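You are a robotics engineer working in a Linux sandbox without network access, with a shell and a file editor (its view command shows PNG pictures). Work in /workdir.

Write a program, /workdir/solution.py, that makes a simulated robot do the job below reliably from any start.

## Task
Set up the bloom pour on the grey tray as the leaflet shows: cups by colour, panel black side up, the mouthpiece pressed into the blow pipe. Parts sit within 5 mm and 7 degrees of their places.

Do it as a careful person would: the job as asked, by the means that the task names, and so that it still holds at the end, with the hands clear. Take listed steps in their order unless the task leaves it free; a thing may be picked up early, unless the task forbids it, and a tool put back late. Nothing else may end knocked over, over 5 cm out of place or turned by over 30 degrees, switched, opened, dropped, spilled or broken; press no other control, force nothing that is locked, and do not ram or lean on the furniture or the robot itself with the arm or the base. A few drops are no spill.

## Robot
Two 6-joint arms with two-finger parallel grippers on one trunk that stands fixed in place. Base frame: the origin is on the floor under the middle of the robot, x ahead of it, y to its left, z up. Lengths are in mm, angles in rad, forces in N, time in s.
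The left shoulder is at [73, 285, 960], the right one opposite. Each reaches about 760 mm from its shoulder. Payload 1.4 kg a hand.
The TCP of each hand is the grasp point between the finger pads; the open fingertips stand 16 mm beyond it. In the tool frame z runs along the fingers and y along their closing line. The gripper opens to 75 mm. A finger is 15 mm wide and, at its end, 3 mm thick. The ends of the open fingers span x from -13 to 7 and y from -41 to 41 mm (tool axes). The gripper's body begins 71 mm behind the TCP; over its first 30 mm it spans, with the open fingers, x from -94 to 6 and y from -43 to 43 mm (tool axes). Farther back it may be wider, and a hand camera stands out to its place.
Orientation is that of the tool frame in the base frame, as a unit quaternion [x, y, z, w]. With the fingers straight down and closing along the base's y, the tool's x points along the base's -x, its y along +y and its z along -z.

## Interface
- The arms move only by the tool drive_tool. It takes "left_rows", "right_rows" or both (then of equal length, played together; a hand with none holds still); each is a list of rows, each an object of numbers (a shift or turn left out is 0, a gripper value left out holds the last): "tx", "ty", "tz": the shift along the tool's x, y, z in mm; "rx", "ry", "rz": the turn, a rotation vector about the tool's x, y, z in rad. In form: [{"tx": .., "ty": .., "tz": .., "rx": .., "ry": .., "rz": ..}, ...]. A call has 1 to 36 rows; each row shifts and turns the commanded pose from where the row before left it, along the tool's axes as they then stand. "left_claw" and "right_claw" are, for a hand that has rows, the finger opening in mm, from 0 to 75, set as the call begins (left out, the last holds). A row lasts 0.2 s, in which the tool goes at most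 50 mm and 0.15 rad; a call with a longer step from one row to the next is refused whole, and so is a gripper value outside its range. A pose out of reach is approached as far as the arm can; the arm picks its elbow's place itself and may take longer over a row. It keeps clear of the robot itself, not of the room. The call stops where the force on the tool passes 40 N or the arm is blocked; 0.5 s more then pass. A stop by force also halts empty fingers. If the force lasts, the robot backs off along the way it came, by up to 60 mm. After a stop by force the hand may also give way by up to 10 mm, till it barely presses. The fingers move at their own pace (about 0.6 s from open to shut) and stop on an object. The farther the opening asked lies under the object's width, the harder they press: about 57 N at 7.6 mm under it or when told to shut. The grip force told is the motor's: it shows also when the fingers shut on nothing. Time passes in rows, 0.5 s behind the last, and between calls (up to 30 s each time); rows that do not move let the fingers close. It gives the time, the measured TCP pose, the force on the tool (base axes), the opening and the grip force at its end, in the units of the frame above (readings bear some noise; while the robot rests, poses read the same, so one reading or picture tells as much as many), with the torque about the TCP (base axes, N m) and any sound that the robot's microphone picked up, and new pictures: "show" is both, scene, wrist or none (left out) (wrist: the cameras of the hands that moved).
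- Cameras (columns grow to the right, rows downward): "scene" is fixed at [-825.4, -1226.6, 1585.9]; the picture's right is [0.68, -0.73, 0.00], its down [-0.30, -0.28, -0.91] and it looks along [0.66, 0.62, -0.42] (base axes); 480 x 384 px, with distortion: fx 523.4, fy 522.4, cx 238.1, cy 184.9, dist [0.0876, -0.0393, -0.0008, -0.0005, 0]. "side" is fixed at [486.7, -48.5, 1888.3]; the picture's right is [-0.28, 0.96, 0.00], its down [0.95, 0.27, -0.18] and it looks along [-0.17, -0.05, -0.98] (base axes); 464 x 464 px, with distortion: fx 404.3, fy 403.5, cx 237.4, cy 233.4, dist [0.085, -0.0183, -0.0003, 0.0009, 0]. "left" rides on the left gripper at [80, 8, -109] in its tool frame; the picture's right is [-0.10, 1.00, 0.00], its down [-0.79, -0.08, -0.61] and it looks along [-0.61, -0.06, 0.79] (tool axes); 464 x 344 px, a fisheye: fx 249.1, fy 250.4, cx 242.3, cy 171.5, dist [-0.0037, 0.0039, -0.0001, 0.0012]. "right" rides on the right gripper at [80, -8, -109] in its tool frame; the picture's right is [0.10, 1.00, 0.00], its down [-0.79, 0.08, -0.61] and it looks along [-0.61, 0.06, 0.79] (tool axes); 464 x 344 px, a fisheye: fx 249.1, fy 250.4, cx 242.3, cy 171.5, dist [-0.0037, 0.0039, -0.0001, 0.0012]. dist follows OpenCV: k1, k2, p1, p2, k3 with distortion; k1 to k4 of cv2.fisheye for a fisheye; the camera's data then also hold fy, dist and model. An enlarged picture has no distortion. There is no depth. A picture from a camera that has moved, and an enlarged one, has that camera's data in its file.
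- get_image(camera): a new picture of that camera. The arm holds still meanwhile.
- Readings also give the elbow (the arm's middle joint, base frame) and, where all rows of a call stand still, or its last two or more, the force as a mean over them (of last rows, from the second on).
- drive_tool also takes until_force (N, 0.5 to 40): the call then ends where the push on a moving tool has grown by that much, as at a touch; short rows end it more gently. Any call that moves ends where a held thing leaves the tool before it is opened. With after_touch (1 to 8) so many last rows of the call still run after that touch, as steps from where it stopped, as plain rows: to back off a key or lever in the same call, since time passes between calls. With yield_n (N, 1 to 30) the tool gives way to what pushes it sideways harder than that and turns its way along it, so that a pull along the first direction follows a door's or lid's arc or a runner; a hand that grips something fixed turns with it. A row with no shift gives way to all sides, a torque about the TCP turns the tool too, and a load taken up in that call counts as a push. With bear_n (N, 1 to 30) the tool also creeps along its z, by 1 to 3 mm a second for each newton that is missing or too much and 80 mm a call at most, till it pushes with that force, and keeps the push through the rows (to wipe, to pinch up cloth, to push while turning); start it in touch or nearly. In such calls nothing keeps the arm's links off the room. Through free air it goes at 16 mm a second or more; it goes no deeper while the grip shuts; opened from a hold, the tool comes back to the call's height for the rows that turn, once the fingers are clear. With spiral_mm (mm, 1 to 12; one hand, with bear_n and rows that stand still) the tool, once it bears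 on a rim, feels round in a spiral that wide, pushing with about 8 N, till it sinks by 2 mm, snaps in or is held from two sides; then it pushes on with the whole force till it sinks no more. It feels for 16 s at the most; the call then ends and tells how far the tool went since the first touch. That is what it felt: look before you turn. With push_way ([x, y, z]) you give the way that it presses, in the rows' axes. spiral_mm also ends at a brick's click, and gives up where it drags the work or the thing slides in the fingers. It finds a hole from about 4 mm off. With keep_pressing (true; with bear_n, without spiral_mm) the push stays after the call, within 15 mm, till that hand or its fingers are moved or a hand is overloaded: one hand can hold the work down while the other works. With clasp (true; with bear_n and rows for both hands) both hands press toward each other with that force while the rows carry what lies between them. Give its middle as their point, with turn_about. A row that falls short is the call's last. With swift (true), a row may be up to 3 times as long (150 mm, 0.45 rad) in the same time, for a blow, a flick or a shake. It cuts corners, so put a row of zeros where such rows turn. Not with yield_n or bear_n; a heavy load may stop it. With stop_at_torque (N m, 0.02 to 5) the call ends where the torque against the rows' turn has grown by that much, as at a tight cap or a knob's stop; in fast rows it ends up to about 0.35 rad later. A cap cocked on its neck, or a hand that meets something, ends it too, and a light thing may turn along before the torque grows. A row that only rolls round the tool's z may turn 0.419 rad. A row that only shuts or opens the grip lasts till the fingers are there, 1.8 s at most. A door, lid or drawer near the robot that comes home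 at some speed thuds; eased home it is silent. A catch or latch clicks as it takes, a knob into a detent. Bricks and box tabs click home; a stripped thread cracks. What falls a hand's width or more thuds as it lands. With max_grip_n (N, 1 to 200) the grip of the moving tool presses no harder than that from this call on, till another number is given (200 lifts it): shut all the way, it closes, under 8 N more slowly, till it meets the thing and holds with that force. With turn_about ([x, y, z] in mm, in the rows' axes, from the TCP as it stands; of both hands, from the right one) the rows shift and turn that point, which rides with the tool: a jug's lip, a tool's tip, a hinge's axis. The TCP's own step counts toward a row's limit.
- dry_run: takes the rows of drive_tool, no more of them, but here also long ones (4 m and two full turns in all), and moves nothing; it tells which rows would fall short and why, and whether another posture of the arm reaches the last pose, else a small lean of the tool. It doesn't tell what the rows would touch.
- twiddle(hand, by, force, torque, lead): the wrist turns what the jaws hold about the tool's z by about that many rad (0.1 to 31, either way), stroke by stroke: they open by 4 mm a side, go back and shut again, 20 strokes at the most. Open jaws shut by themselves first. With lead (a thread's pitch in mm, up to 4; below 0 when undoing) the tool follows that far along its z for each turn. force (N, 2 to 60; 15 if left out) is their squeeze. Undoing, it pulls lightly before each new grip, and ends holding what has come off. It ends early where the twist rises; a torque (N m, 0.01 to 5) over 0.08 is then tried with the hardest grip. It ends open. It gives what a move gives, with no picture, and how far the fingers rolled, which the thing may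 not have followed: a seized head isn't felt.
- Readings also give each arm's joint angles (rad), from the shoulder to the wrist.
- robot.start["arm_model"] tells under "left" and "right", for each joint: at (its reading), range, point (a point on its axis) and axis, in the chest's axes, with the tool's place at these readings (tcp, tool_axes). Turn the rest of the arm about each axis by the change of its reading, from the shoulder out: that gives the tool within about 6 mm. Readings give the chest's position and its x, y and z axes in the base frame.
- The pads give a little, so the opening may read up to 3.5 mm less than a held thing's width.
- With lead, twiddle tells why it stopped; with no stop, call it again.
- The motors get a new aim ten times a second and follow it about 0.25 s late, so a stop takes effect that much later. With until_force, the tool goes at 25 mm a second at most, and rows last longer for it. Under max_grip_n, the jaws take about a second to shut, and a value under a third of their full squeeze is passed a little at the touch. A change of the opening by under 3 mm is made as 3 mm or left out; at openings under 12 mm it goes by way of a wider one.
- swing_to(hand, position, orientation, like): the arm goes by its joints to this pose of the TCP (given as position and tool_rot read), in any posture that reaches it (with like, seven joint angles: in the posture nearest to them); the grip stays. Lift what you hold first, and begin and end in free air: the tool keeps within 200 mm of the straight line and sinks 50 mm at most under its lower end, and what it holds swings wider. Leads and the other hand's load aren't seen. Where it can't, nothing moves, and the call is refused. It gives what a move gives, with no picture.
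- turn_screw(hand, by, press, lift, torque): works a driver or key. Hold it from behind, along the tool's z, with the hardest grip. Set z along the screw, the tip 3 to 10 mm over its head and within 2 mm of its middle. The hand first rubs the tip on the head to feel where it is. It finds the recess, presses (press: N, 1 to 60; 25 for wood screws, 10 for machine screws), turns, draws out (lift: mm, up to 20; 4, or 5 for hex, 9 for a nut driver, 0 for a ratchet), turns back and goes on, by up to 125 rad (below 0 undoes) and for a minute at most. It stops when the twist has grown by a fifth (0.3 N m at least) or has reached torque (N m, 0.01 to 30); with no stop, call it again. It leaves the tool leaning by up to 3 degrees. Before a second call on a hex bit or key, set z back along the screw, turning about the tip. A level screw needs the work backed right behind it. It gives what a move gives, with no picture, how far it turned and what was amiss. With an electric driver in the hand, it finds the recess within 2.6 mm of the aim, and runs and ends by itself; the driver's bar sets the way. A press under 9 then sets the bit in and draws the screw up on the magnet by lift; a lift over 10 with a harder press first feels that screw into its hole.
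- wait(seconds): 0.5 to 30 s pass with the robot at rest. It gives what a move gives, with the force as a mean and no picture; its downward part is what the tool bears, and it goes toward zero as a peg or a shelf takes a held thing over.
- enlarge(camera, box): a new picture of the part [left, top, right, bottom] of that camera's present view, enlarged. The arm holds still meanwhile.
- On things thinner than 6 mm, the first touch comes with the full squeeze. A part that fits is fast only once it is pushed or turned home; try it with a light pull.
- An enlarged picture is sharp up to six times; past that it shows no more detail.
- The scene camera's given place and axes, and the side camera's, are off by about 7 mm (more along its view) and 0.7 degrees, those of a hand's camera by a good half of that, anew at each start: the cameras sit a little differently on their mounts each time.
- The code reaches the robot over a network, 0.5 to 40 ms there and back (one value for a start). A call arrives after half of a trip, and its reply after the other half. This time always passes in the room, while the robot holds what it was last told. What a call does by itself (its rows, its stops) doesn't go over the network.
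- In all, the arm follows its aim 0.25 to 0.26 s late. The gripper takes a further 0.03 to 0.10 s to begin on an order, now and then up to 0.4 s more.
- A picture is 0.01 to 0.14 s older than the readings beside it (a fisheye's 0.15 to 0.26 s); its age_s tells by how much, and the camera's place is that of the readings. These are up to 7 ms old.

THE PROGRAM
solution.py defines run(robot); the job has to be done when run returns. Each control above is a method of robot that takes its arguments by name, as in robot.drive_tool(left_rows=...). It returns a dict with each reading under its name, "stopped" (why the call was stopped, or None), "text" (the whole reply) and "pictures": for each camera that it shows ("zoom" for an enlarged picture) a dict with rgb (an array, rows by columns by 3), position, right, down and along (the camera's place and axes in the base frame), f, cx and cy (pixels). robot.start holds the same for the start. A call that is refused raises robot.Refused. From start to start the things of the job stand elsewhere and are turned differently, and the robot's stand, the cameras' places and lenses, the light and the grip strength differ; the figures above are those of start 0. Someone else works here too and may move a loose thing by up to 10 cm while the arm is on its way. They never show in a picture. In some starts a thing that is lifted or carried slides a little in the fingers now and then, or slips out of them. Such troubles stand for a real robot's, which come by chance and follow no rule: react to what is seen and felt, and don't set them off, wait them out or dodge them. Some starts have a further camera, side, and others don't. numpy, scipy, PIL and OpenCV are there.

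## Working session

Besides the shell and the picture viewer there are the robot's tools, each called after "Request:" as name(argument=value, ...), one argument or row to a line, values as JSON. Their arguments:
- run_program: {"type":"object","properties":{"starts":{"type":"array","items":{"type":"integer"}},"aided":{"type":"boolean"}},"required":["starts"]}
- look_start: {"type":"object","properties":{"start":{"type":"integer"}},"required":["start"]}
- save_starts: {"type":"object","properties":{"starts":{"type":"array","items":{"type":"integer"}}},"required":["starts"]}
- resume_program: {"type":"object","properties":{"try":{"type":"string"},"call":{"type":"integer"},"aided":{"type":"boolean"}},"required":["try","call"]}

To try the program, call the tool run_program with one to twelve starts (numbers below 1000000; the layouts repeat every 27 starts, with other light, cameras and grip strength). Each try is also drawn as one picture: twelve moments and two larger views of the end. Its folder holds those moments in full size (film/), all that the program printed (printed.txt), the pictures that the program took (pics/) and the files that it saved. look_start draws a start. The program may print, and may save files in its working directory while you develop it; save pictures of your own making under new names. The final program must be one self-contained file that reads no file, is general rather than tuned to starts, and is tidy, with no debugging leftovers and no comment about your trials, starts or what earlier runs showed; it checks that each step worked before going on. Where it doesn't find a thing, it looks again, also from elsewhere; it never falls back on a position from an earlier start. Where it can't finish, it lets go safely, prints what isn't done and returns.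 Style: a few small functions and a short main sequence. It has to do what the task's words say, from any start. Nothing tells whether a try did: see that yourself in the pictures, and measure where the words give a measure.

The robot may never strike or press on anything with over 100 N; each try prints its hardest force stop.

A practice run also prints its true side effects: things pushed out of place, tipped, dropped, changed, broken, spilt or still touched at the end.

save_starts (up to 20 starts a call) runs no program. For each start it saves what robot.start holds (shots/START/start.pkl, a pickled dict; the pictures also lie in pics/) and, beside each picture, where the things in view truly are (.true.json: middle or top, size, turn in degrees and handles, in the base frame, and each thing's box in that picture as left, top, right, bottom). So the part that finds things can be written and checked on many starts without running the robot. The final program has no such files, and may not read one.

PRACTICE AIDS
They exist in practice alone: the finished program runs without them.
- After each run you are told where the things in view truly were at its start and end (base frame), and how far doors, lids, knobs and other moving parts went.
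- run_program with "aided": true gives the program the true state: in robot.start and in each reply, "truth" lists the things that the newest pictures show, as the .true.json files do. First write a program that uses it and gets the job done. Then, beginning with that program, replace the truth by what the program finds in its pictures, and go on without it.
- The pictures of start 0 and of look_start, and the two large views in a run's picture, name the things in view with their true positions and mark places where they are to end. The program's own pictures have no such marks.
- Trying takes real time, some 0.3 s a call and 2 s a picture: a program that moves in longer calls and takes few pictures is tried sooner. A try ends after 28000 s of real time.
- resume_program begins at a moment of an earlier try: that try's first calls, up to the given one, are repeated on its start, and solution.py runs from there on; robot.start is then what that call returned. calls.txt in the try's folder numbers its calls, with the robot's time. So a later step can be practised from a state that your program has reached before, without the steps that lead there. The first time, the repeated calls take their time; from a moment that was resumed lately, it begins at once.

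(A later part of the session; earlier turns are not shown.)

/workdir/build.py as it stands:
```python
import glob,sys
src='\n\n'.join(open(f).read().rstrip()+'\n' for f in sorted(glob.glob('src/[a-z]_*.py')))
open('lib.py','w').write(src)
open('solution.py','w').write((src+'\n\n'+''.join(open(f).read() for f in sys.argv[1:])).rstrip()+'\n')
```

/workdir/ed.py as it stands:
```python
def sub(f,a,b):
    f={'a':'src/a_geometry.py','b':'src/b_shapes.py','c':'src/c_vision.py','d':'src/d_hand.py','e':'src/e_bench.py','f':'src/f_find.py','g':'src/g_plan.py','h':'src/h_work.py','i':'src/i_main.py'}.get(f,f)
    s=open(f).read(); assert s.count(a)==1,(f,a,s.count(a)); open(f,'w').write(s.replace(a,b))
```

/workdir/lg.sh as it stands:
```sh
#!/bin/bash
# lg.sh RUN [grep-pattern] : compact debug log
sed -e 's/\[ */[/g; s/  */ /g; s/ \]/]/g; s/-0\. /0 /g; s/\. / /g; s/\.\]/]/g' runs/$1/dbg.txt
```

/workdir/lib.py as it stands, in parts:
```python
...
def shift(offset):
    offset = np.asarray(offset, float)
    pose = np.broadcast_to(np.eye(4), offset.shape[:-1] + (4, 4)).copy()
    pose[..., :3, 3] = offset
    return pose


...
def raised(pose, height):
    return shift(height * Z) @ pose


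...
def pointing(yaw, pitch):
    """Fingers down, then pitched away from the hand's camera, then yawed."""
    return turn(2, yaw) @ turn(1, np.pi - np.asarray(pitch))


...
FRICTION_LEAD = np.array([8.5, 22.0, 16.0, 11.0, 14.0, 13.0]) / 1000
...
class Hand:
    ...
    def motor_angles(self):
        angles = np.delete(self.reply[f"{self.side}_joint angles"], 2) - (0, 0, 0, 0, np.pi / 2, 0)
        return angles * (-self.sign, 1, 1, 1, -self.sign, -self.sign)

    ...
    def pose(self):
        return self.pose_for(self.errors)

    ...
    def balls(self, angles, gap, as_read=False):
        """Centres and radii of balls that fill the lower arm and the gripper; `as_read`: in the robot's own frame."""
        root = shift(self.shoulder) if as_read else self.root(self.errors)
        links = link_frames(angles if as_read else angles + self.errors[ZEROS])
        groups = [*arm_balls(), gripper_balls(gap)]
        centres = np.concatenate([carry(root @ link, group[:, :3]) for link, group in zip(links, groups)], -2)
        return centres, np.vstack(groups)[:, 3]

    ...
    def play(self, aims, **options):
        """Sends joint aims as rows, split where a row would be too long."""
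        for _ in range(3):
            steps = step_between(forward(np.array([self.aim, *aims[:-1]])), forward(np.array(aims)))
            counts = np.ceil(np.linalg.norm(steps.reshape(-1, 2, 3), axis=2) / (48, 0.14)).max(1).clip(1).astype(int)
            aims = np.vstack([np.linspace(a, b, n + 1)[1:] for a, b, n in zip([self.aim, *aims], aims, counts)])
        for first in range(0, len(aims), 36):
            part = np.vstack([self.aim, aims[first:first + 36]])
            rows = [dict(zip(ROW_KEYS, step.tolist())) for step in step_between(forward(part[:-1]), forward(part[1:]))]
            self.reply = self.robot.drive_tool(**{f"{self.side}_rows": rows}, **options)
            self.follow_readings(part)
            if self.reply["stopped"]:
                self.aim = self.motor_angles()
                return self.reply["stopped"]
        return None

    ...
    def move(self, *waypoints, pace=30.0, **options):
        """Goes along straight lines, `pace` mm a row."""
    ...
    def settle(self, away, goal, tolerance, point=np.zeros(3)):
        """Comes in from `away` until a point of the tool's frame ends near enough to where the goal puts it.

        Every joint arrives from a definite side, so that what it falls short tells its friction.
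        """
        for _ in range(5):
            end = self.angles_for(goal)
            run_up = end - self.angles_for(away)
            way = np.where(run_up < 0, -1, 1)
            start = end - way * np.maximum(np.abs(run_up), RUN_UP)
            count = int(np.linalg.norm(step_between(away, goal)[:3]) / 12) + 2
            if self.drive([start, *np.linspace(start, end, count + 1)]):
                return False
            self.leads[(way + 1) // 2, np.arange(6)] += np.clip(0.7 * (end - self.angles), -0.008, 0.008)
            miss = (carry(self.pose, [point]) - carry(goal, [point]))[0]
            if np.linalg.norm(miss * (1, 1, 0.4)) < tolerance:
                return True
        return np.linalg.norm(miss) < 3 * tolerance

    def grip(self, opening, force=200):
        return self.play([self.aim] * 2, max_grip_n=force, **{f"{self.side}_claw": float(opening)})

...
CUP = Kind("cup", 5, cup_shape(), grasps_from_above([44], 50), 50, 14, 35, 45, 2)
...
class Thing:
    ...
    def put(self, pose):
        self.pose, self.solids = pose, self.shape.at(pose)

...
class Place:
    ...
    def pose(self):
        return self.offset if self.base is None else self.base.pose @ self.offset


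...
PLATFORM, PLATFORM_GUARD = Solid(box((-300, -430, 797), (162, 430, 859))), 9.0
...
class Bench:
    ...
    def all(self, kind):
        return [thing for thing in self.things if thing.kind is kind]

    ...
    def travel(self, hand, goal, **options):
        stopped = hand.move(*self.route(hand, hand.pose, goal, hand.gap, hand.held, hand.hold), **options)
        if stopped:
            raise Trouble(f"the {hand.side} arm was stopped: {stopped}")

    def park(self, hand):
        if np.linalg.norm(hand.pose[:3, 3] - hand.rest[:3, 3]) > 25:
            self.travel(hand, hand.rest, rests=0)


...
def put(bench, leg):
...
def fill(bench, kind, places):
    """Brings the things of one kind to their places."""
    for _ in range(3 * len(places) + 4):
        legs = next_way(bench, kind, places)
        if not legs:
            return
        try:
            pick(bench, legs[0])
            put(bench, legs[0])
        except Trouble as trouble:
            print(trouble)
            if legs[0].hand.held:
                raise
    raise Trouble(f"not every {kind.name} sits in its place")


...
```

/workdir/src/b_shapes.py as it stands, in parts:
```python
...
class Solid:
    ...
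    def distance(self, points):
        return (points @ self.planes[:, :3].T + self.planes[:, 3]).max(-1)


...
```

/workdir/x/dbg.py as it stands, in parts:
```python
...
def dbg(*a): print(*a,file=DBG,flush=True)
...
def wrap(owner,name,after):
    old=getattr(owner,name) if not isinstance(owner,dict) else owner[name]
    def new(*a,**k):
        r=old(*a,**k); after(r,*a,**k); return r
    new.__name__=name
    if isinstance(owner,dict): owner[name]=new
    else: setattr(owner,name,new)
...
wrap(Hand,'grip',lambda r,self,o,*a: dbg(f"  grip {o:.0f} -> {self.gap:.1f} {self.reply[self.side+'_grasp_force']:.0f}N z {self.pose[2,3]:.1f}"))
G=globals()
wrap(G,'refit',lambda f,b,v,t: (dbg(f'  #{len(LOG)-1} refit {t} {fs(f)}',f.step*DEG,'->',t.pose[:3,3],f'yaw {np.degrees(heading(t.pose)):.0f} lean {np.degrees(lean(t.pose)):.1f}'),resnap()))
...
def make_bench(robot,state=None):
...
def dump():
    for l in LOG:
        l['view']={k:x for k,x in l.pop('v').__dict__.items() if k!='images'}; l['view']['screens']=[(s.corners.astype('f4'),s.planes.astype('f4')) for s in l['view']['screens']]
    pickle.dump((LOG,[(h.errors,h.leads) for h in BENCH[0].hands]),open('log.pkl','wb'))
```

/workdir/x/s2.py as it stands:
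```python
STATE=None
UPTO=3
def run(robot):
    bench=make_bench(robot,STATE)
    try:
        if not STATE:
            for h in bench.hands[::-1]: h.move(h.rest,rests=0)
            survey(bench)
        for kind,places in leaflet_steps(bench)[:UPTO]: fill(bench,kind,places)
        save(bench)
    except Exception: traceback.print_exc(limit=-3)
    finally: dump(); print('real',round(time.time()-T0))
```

View /workdir/v/a.png

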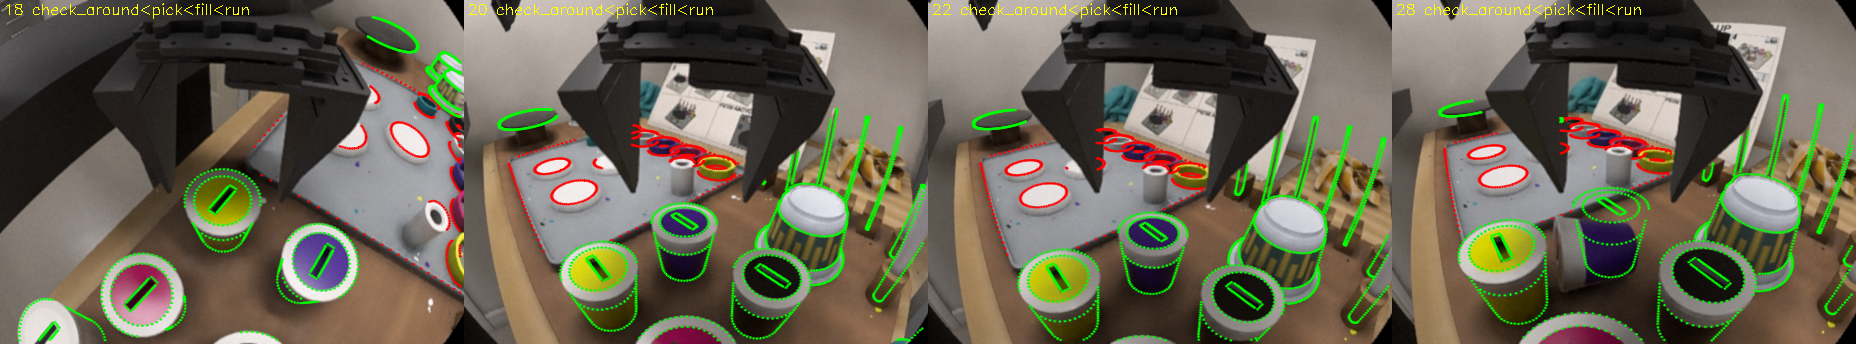

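```bash
cd /workdir && cat > x/s3.py <<'EOF'
def run(robot):
    bench=make_bench(robot,'/workdir/runs/015_start7/state36.pkl')
    h=bench.hands[1]; t=[c for c in bench.all(CUP) if c.paint=='yellow'][0]
    goal=shift((-126,-225.1,44.2))@pointing(np.radians(121),0)
    h.grip(68); bench.travel(h,raised(goal,45))
    for dz in (45,35,25,15,5,0,45):
        h.move(raised(goal,dz),pace=10); q=h.angles
        c,r=h.balls(q,h.gap,True); d=PLATFORM.distance(c)-r-PLATFORM_GUARD
        print(dz,h.pose[:3,3]-raised(goal,dz)[:3,3],round(d.min()),d.argmin(),c[d.argmin()],h.reply['right_force'],h.reply['text'].split('time_s')[0][:300])
EOF
python build.py x/dbg.py x/s3.py
```

```text
(no output)
```

Request:
resume_program(
  try="015_start7",
  call=36,
)

```text
start 7: the program ran to its end; ended at 87 s after 9 calls; force stops 0; side effects: none; picture: runs/016_start7/film.png
truly, at the start (base frame, mm): stand pot middle [492.0, 287.0, 759.0], turned -130.0 degrees; stand pot middle [492.0, 412.0, 759.0], turned 180.0 degrees; primed oval panel middle [317.0, 352.0, 787.0], turned -90.0 degrees; mixing stick middle [533.0, -145.0, 794.0], turned 0.0 degrees; lidded black paint cup middle [342.0, -258.0, 754.0], turned -90.0 degrees; lidded white paint cup middle [241.0, -326.0, 754.0], turned 93.0 degrees; stand pot middle [437.0, -250.0, 759.0], turned -80.0 degrees; lidded pink paint cup middle [267.0, -258.0, 754.0], turned -90.0 degrees; mixing stick middle [533.0, -268.0, 794.0], turned 0.0 degrees; mixing stick middle [533.0, -186.0, 794.0], turned 0.0 degrees; lidded yellow paint cup middle [267.0, -178.0, 754.0], turned -90.0 degrees; mixing stick middle [533.0, -309.0, 794.0], turned 0.0 degrees; lidded purple paint cup middle [342.0, -178.0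, 754.0], turned -90.0 degrees; activator bottle middle [330.0, -358.0, 771.0], turned 100.0 degrees; short blow pipe middle [427.0, -345.0, 802.0], turned 180.0 degrees; mixing stick middle [533.0, -227.0, 794.0], turned 0.0 degrees
truly, at the end (base frame, mm): stand pot middle [492.0, 287.0, 759.0], turned -130.0 degrees; stand pot middle [492.0, 412.0, 759.0], turned 180.0 degrees; primed oval panel middle [317.0, 352.0, 787.0], turned -90.0 degrees; mixing stick middle [533.0, -145.0, 794.0], turned 0.0 degrees; lidded black paint cup middle [342.0, -258.0, 754.0], turned -90.0 degrees; lidded white paint cup middle [241.0, -326.0, 754.0], turned 93.0 degrees; stand pot middle [437.0, -250.0, 759.0], turned -80.0 degrees; lidded pink paint cup middle [267.0, -258.0, 754.0], turned -90.0 degrees; mixing stick middle [533.0, -268.0, 794.0], turned 0.0 degrees; mixing stick middle [533.0, -186.0, 794.0], turned 0.0 degrees; lidded yellow paint cup middle [268.0, -177.0, 754.0], turned -91.0 degrees; mixing stick middle [533.0, -309.0, 794.0], turned 0.0 degrees; lidded purple paint cup middle [342.0, -178.0, 754.0], turned -90.0 degrees; activator bottle middle [330.0, -358.0, 771.0], turned 100.0 degrees; short blow pipe middle [427.0, -345.0, 802.0], turned 180.0 degrees; mixing stick middle [533.0, -227.0, 794.0], turned 0.0 degrees
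45 [ 1.8 -0.2  0.5] 16 112 [ 200.4 -120.3  879.3] [1.5, -0.3, -1.8] 
35 [-2.7 -4.4 -3.7] 13 112 [ 197.  -123.4  865.5] [0.1, -0.8, 2.7] 
25 [-2.  -3.8 -2.5] 14 112 [ 197.5 -123.   856.7] [0.5, -0.6, 2.0] 
15 [-2.  -3.3 -2.7] 13 112 [ 197.4 -122.4  846.6] [0.5, -1.0, 2.8] 
5 [-2.5 -3.8 -1.7] 13 112 [ 197.  -122.7  837.8] [0.5, -0.7, 2.4] 
0 [-2.1 -3.5 -1.7] 13 112 [ 197.3 -122.5  832.8] [1.1, -1.0, 2.2] 
45 [ 1.3 -0.1  2. ] 16 112 [ 199.8 -120.4  880.6] [0.8, -0.6, -2.8]
```

```bash
cd /workdir && python - <<'EOF'
from ed import sub
sub('d','''            self.leads[(way + 1) // 2, np.arange(6)] += np.clip(0.7 * (end - self.angles), -0.008, 0.008)
''','''            self.leads[(way + 1) // 2, np.arange(6)] += np.clip(0.7 * (end - self.angles), -0.008, 0.008)
            self.leads = np.clip(self.leads, np.outer((-2, 0), FRICTION_LEAD), np.outer((0, 2), FRICTION_LEAD))
''')
sub('h','''    for _ in range(3):
        goal = thing.pose @ leg.come
        hand.move(goal @ shift(-30 * Z), pace=15, rests=0)
        arrived = hand.settle(goal @ shift(-15 * Z), goal, 1.2)
        if not (arrived and''','''    for _ in range(3):
        goal = thing.pose @ leg.come
        hand.settle(goal @ shift(-kind.back * Z), goal @ shift((15 - kind.back) * Z), 1.2)
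        arrived = not hand.move(goal, pace=10) and np.linalg.norm(hand.pose[:3, 3] - goal[:3, 3]) < 7
        dbg('  entered', hand.pose[:3, 3] - goal[:3, 3])
        if not (arrived and''')
sub('h','''            put(bench, legs[0])
''','''            put(bench, legs[0])
            bench.park(legs[0].hand)
''')
sub('h','''            if legs[0].hand.held:
                raise
''','''            if legs[0].hand.held:
                raise
            bench.park(legs[0].hand)
''')
sub('x/dbg.py',"G=globals()","""MOVES=[]
def _fr(r,self,aims): MOVES.append(dict(side=self.side,aims=aims,motors=self.motor_angles(),held=str(self.held),t=self.reply['time_s'],force=self.reply[self.side+'_force'],gap=self.gap,call=CALLS[0],leads=self.leads.copy(),stopped=self.reply['stopped']))
wrap(Hand,'follow_readings',_fr)
G=globals()""")
sub('x/dbg.py',"open('log.pkl','wb'))","open('log.pkl','wb')); pickle.dump(MOVES,open('moves.pkl','wb'))")
EOF
python build.py x/dbg.py x/s2.py
```

```text
(no output)
```

Request:
run_program(
  starts=[7,3,4],
)

```text
start 7: the program ran to its end; ended at 506 s after 275 calls; force stops 0; side effects: none; picture: runs/017_start7/film.png
truly, at the start (base frame, mm): stand pot middle [492.0, 287.0, 759.0], turned -130.0 degrees; stand pot middle [492.0, 412.0, 759.0], turned 180.0 degrees; primed oval panel middle [317.0, 352.0, 787.0], turned -90.0 degrees; mixing stick middle [533.0, -145.0, 794.0], turned 0.0 degrees; lidded black paint cup middle [342.0, -258.0, 754.0], turned -90.0 degrees; lidded white paint cup middle [241.0, -326.0, 754.0], turned 93.0 degrees; stand pot middle [437.0, -250.0, 759.0], turned -80.0 degrees; lidded pink paint cup middle [267.0, -258.0, 754.0], turned -90.0 degrees; mixing stick middle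 [533.0, -268.0, 794.0], turned 0.0 degrees; mixing stick middle [533.0, -186.0, 794.0], turned 0.0 degrees; lidded yellow paint cup middle [267.0, -178.0, 754.0], turned -90.0 degrees; mixing stick middle [533.0, -309.0, 794.0], turned 0.0 degrees; lidded purple paint cup middle [342.0, -178.0, 754.0], turned -90.0 degrees; activator bottle middle [330.0, -358.0, 771.0], turned 100.0 degrees; short blow pipe middle [427.0, -345.0, 802.0], turned 180.0 degrees; mixing stick middle [533.0, -227.0, 794.0], turned 0.0 degrees
truly, at the end (base frame, mm): stand pot middle [492.0, 287.0, 759.0], turned -130.0 degrees; stand pot middle [492.0, 412.0, 759.0], turned 180.0 degrees; primed oval panel middle [317.0, 352.0, 787.0], turned -90.0 degrees; mixing stick middle [533.0, -145.0, 794.0], turned 0.0 degrees; lidded black paint cup middle [505.0, 172.0, 759.0], turned -89.0 degrees; lidded white paint cup middle [504.0, 110.0, 759.0], turned -90.0 degrees; stand pot middle [437.0, -250.0, 759.0], turned -80.0 degrees; lidded pink paint cup middle [503.0, -16.0, 759.0], turned -90.0 degrees; mixing stick middle [533.0, -268.0, 794.0], turned 0.0 degrees; mixing stick middle [533.0, -186.0, 794.0], turned 0.0 degrees; lidded yellow paint cup middle [503.0, -79.0, 759.0], turned -89.0 degrees; mixing stick middle [533.0, -309.0, 794.0], turned 0.0 degrees; lidded purple paint cup middle [504.0, 47.0, 759.0], turned -90.0 degrees; activator bottle middle [344.0, -309.0, 743.0], turned 159.0 degrees; short blow pipe middle [427.0, -345.0, 802.0], turned 180.0 degrees; mixing stick middle [533.0, -227.0, 794.0], turned 0.0 degrees
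things have been moved near the purple cup
the fingers did not get round the bottle
Traceback (most recent call last):
  File "solution.py", line 1439, in check_around
    relocate(bench, each)
    ~~~~~~~~^^^^^^^^^^^^^
  File "solution.py", line 1638, in relocate
    def relocate(b,t): dbg(f'  RELOCATE {t}'); _relocate(b,t); dbg(f'  found {t}',t.pose[:3,3])
                                               ~~~~~~~~~^^^^^
  File "solution.py", line 1312, in relocate
    raise Lost(f"the {thing} was not found again")
<run_path>.Lost: the bottle was not found again
real 511

start 3: the program ran to its end; ended at 599 s after 264 calls; force stops 0; side effects: none; picture: runs/017_start3/film.png
truly, at the start (base frame, mm): stand pot middle [492.0, 237.0, 759.0], turned -130.0 degrees; stand pot middle [492.0, 362.0, 759.0], turned 180.0 degrees; primed oval panel middle [317.0, 302.0, 787.0], turned -90.0 degrees; mixing stick middle [533.0, -195.0, 794.0], turned 0.0 degrees; lidded black paint cup middle [342.0, -308.0, 754.0], turned -90.0 degrees; lidded white paint cup middle [272.0, -411.0, 754.0], turned -5.0 degrees; stand pot middle [437.0, -300.0, 759.0], turned -80.0 degrees; lidded pink paint cup middle [267.0, -308.0, 754.0], turned -90.0 degrees; mixing stick middle [533.0, -318.0, 794.0], turned 0.0 degrees; mixing stick middle [533.0, -236.0, 794.0], turned 0.0 degrees; lidded yellow paint cup middle [267.0, -228.0, 754.0], turned -90.0 degrees; mixing stick middle [533.0, -359.0, 794.0], turned 0.0 degrees; lidded purple paint cup middle [342.0, -228.0, 754.0], turned -90.0 degrees; activator bottle middle [339.0, -405.0, 771.0], turned 118.0 degrees; short blow pipe middle [427.0, -395.0, 802.0], turned 180.0 degrees; mixing stick middle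 [533.0, -277.0, 794.0], turned 0.0 degrees
truly, at the end (base frame, mm): stand pot middle [492.0, 237.0, 759.0], turned -130.0 degrees; stand pot middle [492.0, 362.0, 759.0], turned 180.0 degrees; primed oval panel middle [317.0, 302.0, 787.0], turned -90.0 degrees; mixing stick middle [533.0, -195.0, 794.0], turned 0.0 degrees; lidded black paint cup middle [342.0, -308.0, 754.0], turned -90.0 degrees; lidded white paint cup middle [272.0, -411.0, 754.0], turned -5.0 degrees; stand pot middle [437.0, -300.0, 759.0], turned -80.0 degrees; lidded pink paint cup middle [267.0, -308.0, 754.0], turned -90.0 degrees; mixing stick middle [533.0, -318.0, 794.0], turned 0.0 degrees; mixing stick middle [533.0, -236.0, 794.0], turned 0.0 degrees; lidded yellow paint cup middle [267.0, -228.0, 754.0], turned -90.0 degrees; mixing stick middle [533.0, -359.0, 794.0], turned 0.0 degrees; lidded purple paint cup middle [342.0, -228.0, 754.0], turned -90.0 degrees; activator bottle middle [339.0, -405.0, 771.0], turned 118.0 degrees; short blow pipe middle [427.0, -395.0, 802.0], turned 180.0 degrees; mixing stick middle [533.0, -277.0, 794.0], turned 0.0 degrees
the fingers did not get round the yellow cup
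the fingers did not get round the yellow cup
the fingers did not get round the yellow cup
the fingers did not get round the yellow cup
the fingers did not get round the yellow cup
the fingers did not get round the yellow cup
the fingers did not get round the yellow cup
the fingers did not get round the yellow cup
the fingers did not get round the yellow cup
the fingers did not get round the yellow cup
the fingers did not get round the yellow cup
the fingers did not get round the yellow cup
the fingers did not get round the yellow cup
the fingers did not get round the yellow cup
the fingers did not get round the yellow cup
the fingers did not get round the yellow cup
the fingers did not get round the yellow cup
the fingers did not get round the yellow cup
the fingers did not get round the yellow cup
Traceback (most recent call last):
  File "solution.py", line 1670, in run
    for kind,places in leaflet_steps(bench)[:UPTO]: fill(bench,kind,places)
                                                    ~~~~^^^^^^^^^^^^^^^^^^^
  File "solution.py", line 1567, in fill
    raise Trouble(f"not every {kind.name} sits in its place")
<run_path>.Trouble: not every cup sits in its place
real 448

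start 4: the program ran to its end; ended at 513 s after 289 calls; force stops 0; side effects: none; picture: runs/017_start4/film.png
truly, at the start (base frame, mm): stand pot middle [542.0, 387.0, 759.0], turned -130.0 degrees; stand pot middle [542.0, 512.0, 759.0], turned 180.0 degrees; primed oval panel middle [367.0, 452.0, 787.0], turned -90.0 degrees; mixing stick middle [583.0, -45.0, 794.0], turned 0.0 degrees; lidded black paint cup middle [392.0, -158.0, 754.0], turned -90.0 degrees; lidded white paint cup middle [295.0, -242.0, 754.0], turned 81.0 degrees; stand pot middle [487.0, -150.0, 759.0], turned -80.0 degrees; lidded pink paint cup middle [317.0, -158.0, 754.0], turned -90.0 degrees; mixing stick middle [583.0, -168.0, 794.0], turned 0.0 degrees; mixing stick middle [583.0, -86.0, 794.0], turned 0.0 degrees; lidded yellow paint cup middle [317.0, -78.0, 754.0], turned -90.0 degrees; mixing stick middle [583.0, -209.0, 794.0], turned 0.0 degrees; lidded purple paint cup middle [392.0, -78.0, 754.0], turned -90.0 degrees; activator bottle middle [521.0, -65.0, 771.0], turned 91.0 degrees; short blow pipe middle [477.0, -245.0, 802.0], turned 180.0 degrees; mixing stick middle [583.0, -127.0, 794.0], turned 0.0 degrees
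truly, at the end (base frame, mm): stand pot middle [542.0, 387.0, 759.0], turned -130.0 degrees; stand pot middle [542.0, 512.0, 759.0], turned 180.0 degrees; primed oval panel middle [367.0, 452.0, 787.0], turned -90.0 degrees; mixing stick middle [583.0, -45.0, 794.0], turned 0.0 degrees; lidded black paint cup middle [553.0, 273.0, 759.0], turned -91.0 degrees; lidded white paint cup middle [553.0, 210.0, 759.0], turned 90.0 degrees; stand pot middle [487.0, -150.0, 759.0], turned -80.0 degrees; lidded pink paint cup middle [553.0, 83.0, 759.0], turned -90.0 degrees; mixing stick middle [583.0, -168.0, 794.0], turned 0.0 degrees; mixing stick middle [583.0, -86.0, 794.0], turned 0.0 degrees; lidded yellow paint cup middle [555.0, 20.0, 759.0], turned -90.0 degrees; mixing stick middle [583.0, -209.0, 794.0], turned 0.0 degrees; lidded purple paint cup middle [555.0, 147.0, 759.0], turned 90.0 degrees; activator bottle middle [511.0, 264.0, 759.0], turned 61.0 degrees; short blow pipe middle [477.0, -245.0, 802.0], turned 180.0 degrees; mixing stick middle [583.0, -127.0, 794.0], turned 0.0 degrees
Traceback (most recent call last):
  File "solution.py", line 1527, in put
    relocate(bench, thing)
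    ~~~~~~~~^^^^^^^^^^^^^^
  File "solution.py", line 1638, in relocate
    def relocate(b,t): dbg(f'  RELOCATE {t}'); _relocate(b,t); dbg(f'  found {t}',t.pose[:3,3])
                                               ~~~~~~~~~^^^^^
  File "solution.py", line 1312, in relocate
    raise Lost(f"the {thing} was not found again")
<run_path>.Lost: the bottle was not found again
real 526
```

```bash
cd /workdir && ./lg.sh 017_start3 | awk '/==/{c++} c>=1' | head -7 | cut -c1-150; echo; ./lg.sh 017_start7 | grep -B6 -A2 "RELOCATE" | cut -c1-150| head -30; ./lg.sh 017_start7 | awk '/==.*bottle/{c++} c==1' | head -12| cut -c1-150; echo;  ./lg.sh 017_start4 | awk '/==.*bottle/{c++} c>=1' | grep -v cal2 | head -24 | cut -c1-150
```

```text
== call 36 t136 right yellow cup [-125 -225.2] -> [112 -126 5] cost 12 yaw 119 pitch 0 h 44
 grip 68 -> 68.0 0N z 295.2
 #19 cal r 359/0.72 [-0.6 0.5 1.5 0.2 0.1 -0]
 #19 cal2 r 692/0.76 [0.2 -0.5 0 -0.2 0.1 -0.1]
 #19 refit yellow cup 266/0.76 [0 0 0.1 0 0 0] -> [-125.6 -225.2 0.6] yaw 0 lean 0.2
 settle False [-8.4 -6.9 7.8] call 45
 entered [-10.3 -7.7 36.5]

 #17 cal r 495/0.78 [-0.5 -2.4 -1.3 -0.2 0.1 -0]
== call 36 t139 left purple cup [-50.4 -225] -> [112 0 5] cost 13 yaw -46 pitch 20 h 44
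 grip 68 -> 68.0 0N z 286.9
 #19 cal l 132/0.87 [1.5 -1.5 1.3 -0.2 -0.2 0]
 #19 cal2 l 700/0.70 [0.6 -0.4 -0.8 -0.2 0 0.2]
 #19 refit purple cup 31/0.08 [4.4 -1.9 1.5 0 0 -1.2] -> [-50.4 -225 -0.3] yaw -1 lean 0.0
 RELOCATE purple cup
 #20 cal r 558/0.81 [-4 0.5 -1.5 0 0.3 0.1]
 #20 cal2 r 1044/0.85 [-0.1 -0.2 -0.1 -0.1 0 -0.1]
--
 entered [2.8 -0.5 0.4]
 #87 refit bottle 12/0.12 [7.5 6.3 -0.2 -0.1 0.1 -0.5] -> [-61.8 -406.8 0.4] yaw 5 lean 0.1
== call 248 t442 right bottle [-61.8 -406.8] -> [35 128 5] cost 16 yaw -55 pitch 50 h 42
 grip 46 -> 46.2 0N z 288.9
 #89 cal2 r 174/0.51 [2.6 -2 -1.7 -0.2 0.1 0.2]
 #89 refit bottle 41/0.17 [-10.4 -9.3 -0.1 0 0 1.1] -> [-61.8 -406.8 0.4] yaw 5 lean 0.1
 RELOCATE bottle
 #90 cal r 293/0.87 [-3.5 -0.6 -1.7 -0.1 0.4 0.1]
 #90 cal2 r 553/0.76 [0.4 -1.1 -0.4 -0.1 0 -0]
== call 235 t426 right bottle [-62.4 -404.6] -> [35 128 5] cost 16 yaw -55 pitch 50 h 42
 grip 46 -> 46.2 0N z 298.2
 #85 cal2 r 210/0.61 [0.4 -1.9 -2.3 -0.3 0.3 0.2]
 #85 refit bottle 184/0.77 [2.2 -1.3 0.5 0 0.1 -0.1] -> [-60.2 -405.7 0.8] yaw 5 lean 0.1
 settle True [-1.1 -0.2 0.3] call 241
 entered [3 0.5 1.1]
 #86 refit bottle 63/0.61 [-1.7 -0.9 -0.3 0 0.1 0.1] -> [-61.8 -406.8 0.4] yaw 5 lean 0.1
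 settle True [-0.6 0.2 -1] call 244
 entered [2.8 -0.5 0.4]
 #87 refit bottle 12/0.12 [7.5 6.3 -0.2 -0.1 0.1 -0.5] -> [-61.8 -406.8 0.4] yaw 5 lean 0.1

== call 210 t383 left bottle [78.5 -212.2] -> [35 128 5] cost 16 yaw -19 pitch 40 h 42
 grip 46 -> 46.2 0N z 301.0
 #77 cal l 128/0.91 [0.4 -0.5 0.2 -0.1 -0.1 -0]
 #77 refit bottle 178/0.73 [0.9 -0.1 0.5 0 0 -0.8] -> [79.4 -212.3 0.3] yaw -5 lean 0.0
 settle True [-0.1 0.4 0.2] call 216
 entered [-0.1 0 2.5]
 #78 refit bottle 72/0.69 [0.5 0.3 0 0.1 -0.1 2.3] -> [79.9 -212.1 0.4] yaw -3 lean 0.1
 grip 0 -> 27.3 11N z 45.8
 #80 cal l 332/0.72 [1.1 -0.4 1.3 0 -0.3 -0.1]
 #80 hold 87/0.51 [-0.2 0.1 0 0 0 0]
 settle True [0.5 -0.2 0.2] call 226
 #82 cal l 304/0.68 [-0.5 1.3 -0.6 0.1 0.1 0.2]
 #82 hold 111/0.53 [5.8 -0.3 -4.4 -0.9 7.2 4.4]
 settle True [0.4 -1.5 -0.5] call 233
 #84 cal l 278/0.70 [-0.5 -1.6 0.7 0 -0.1 -0.2]
 #84 hold 94/0.47 [3.9 -0.7 -2.5 -0.6 4.8 2]
 settle True [0 1 -0.2] call 240
 #86 cal l 240/0.63 [0.4 -0.7 0.2 0 -0.1 -0.1]
 #86 hold 101/0.45 [3.4 -0.2 1.2 -0.1 5.4 -0.7]
 settle True [0 -0.3 -1] call 246
 #88 cal l 269/0.70 [0.2 1.2 -0.3 0.2 -0.2 -0.1]
 #88 hold 87/0.38 [4 1 -4.1 0 5.5 2.9]
 settle True [-0.3 0.6 0.2] call 250
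 #90 cal l 250/0.66 [0.1 0.8 -0.7 0.1 0 0]
```

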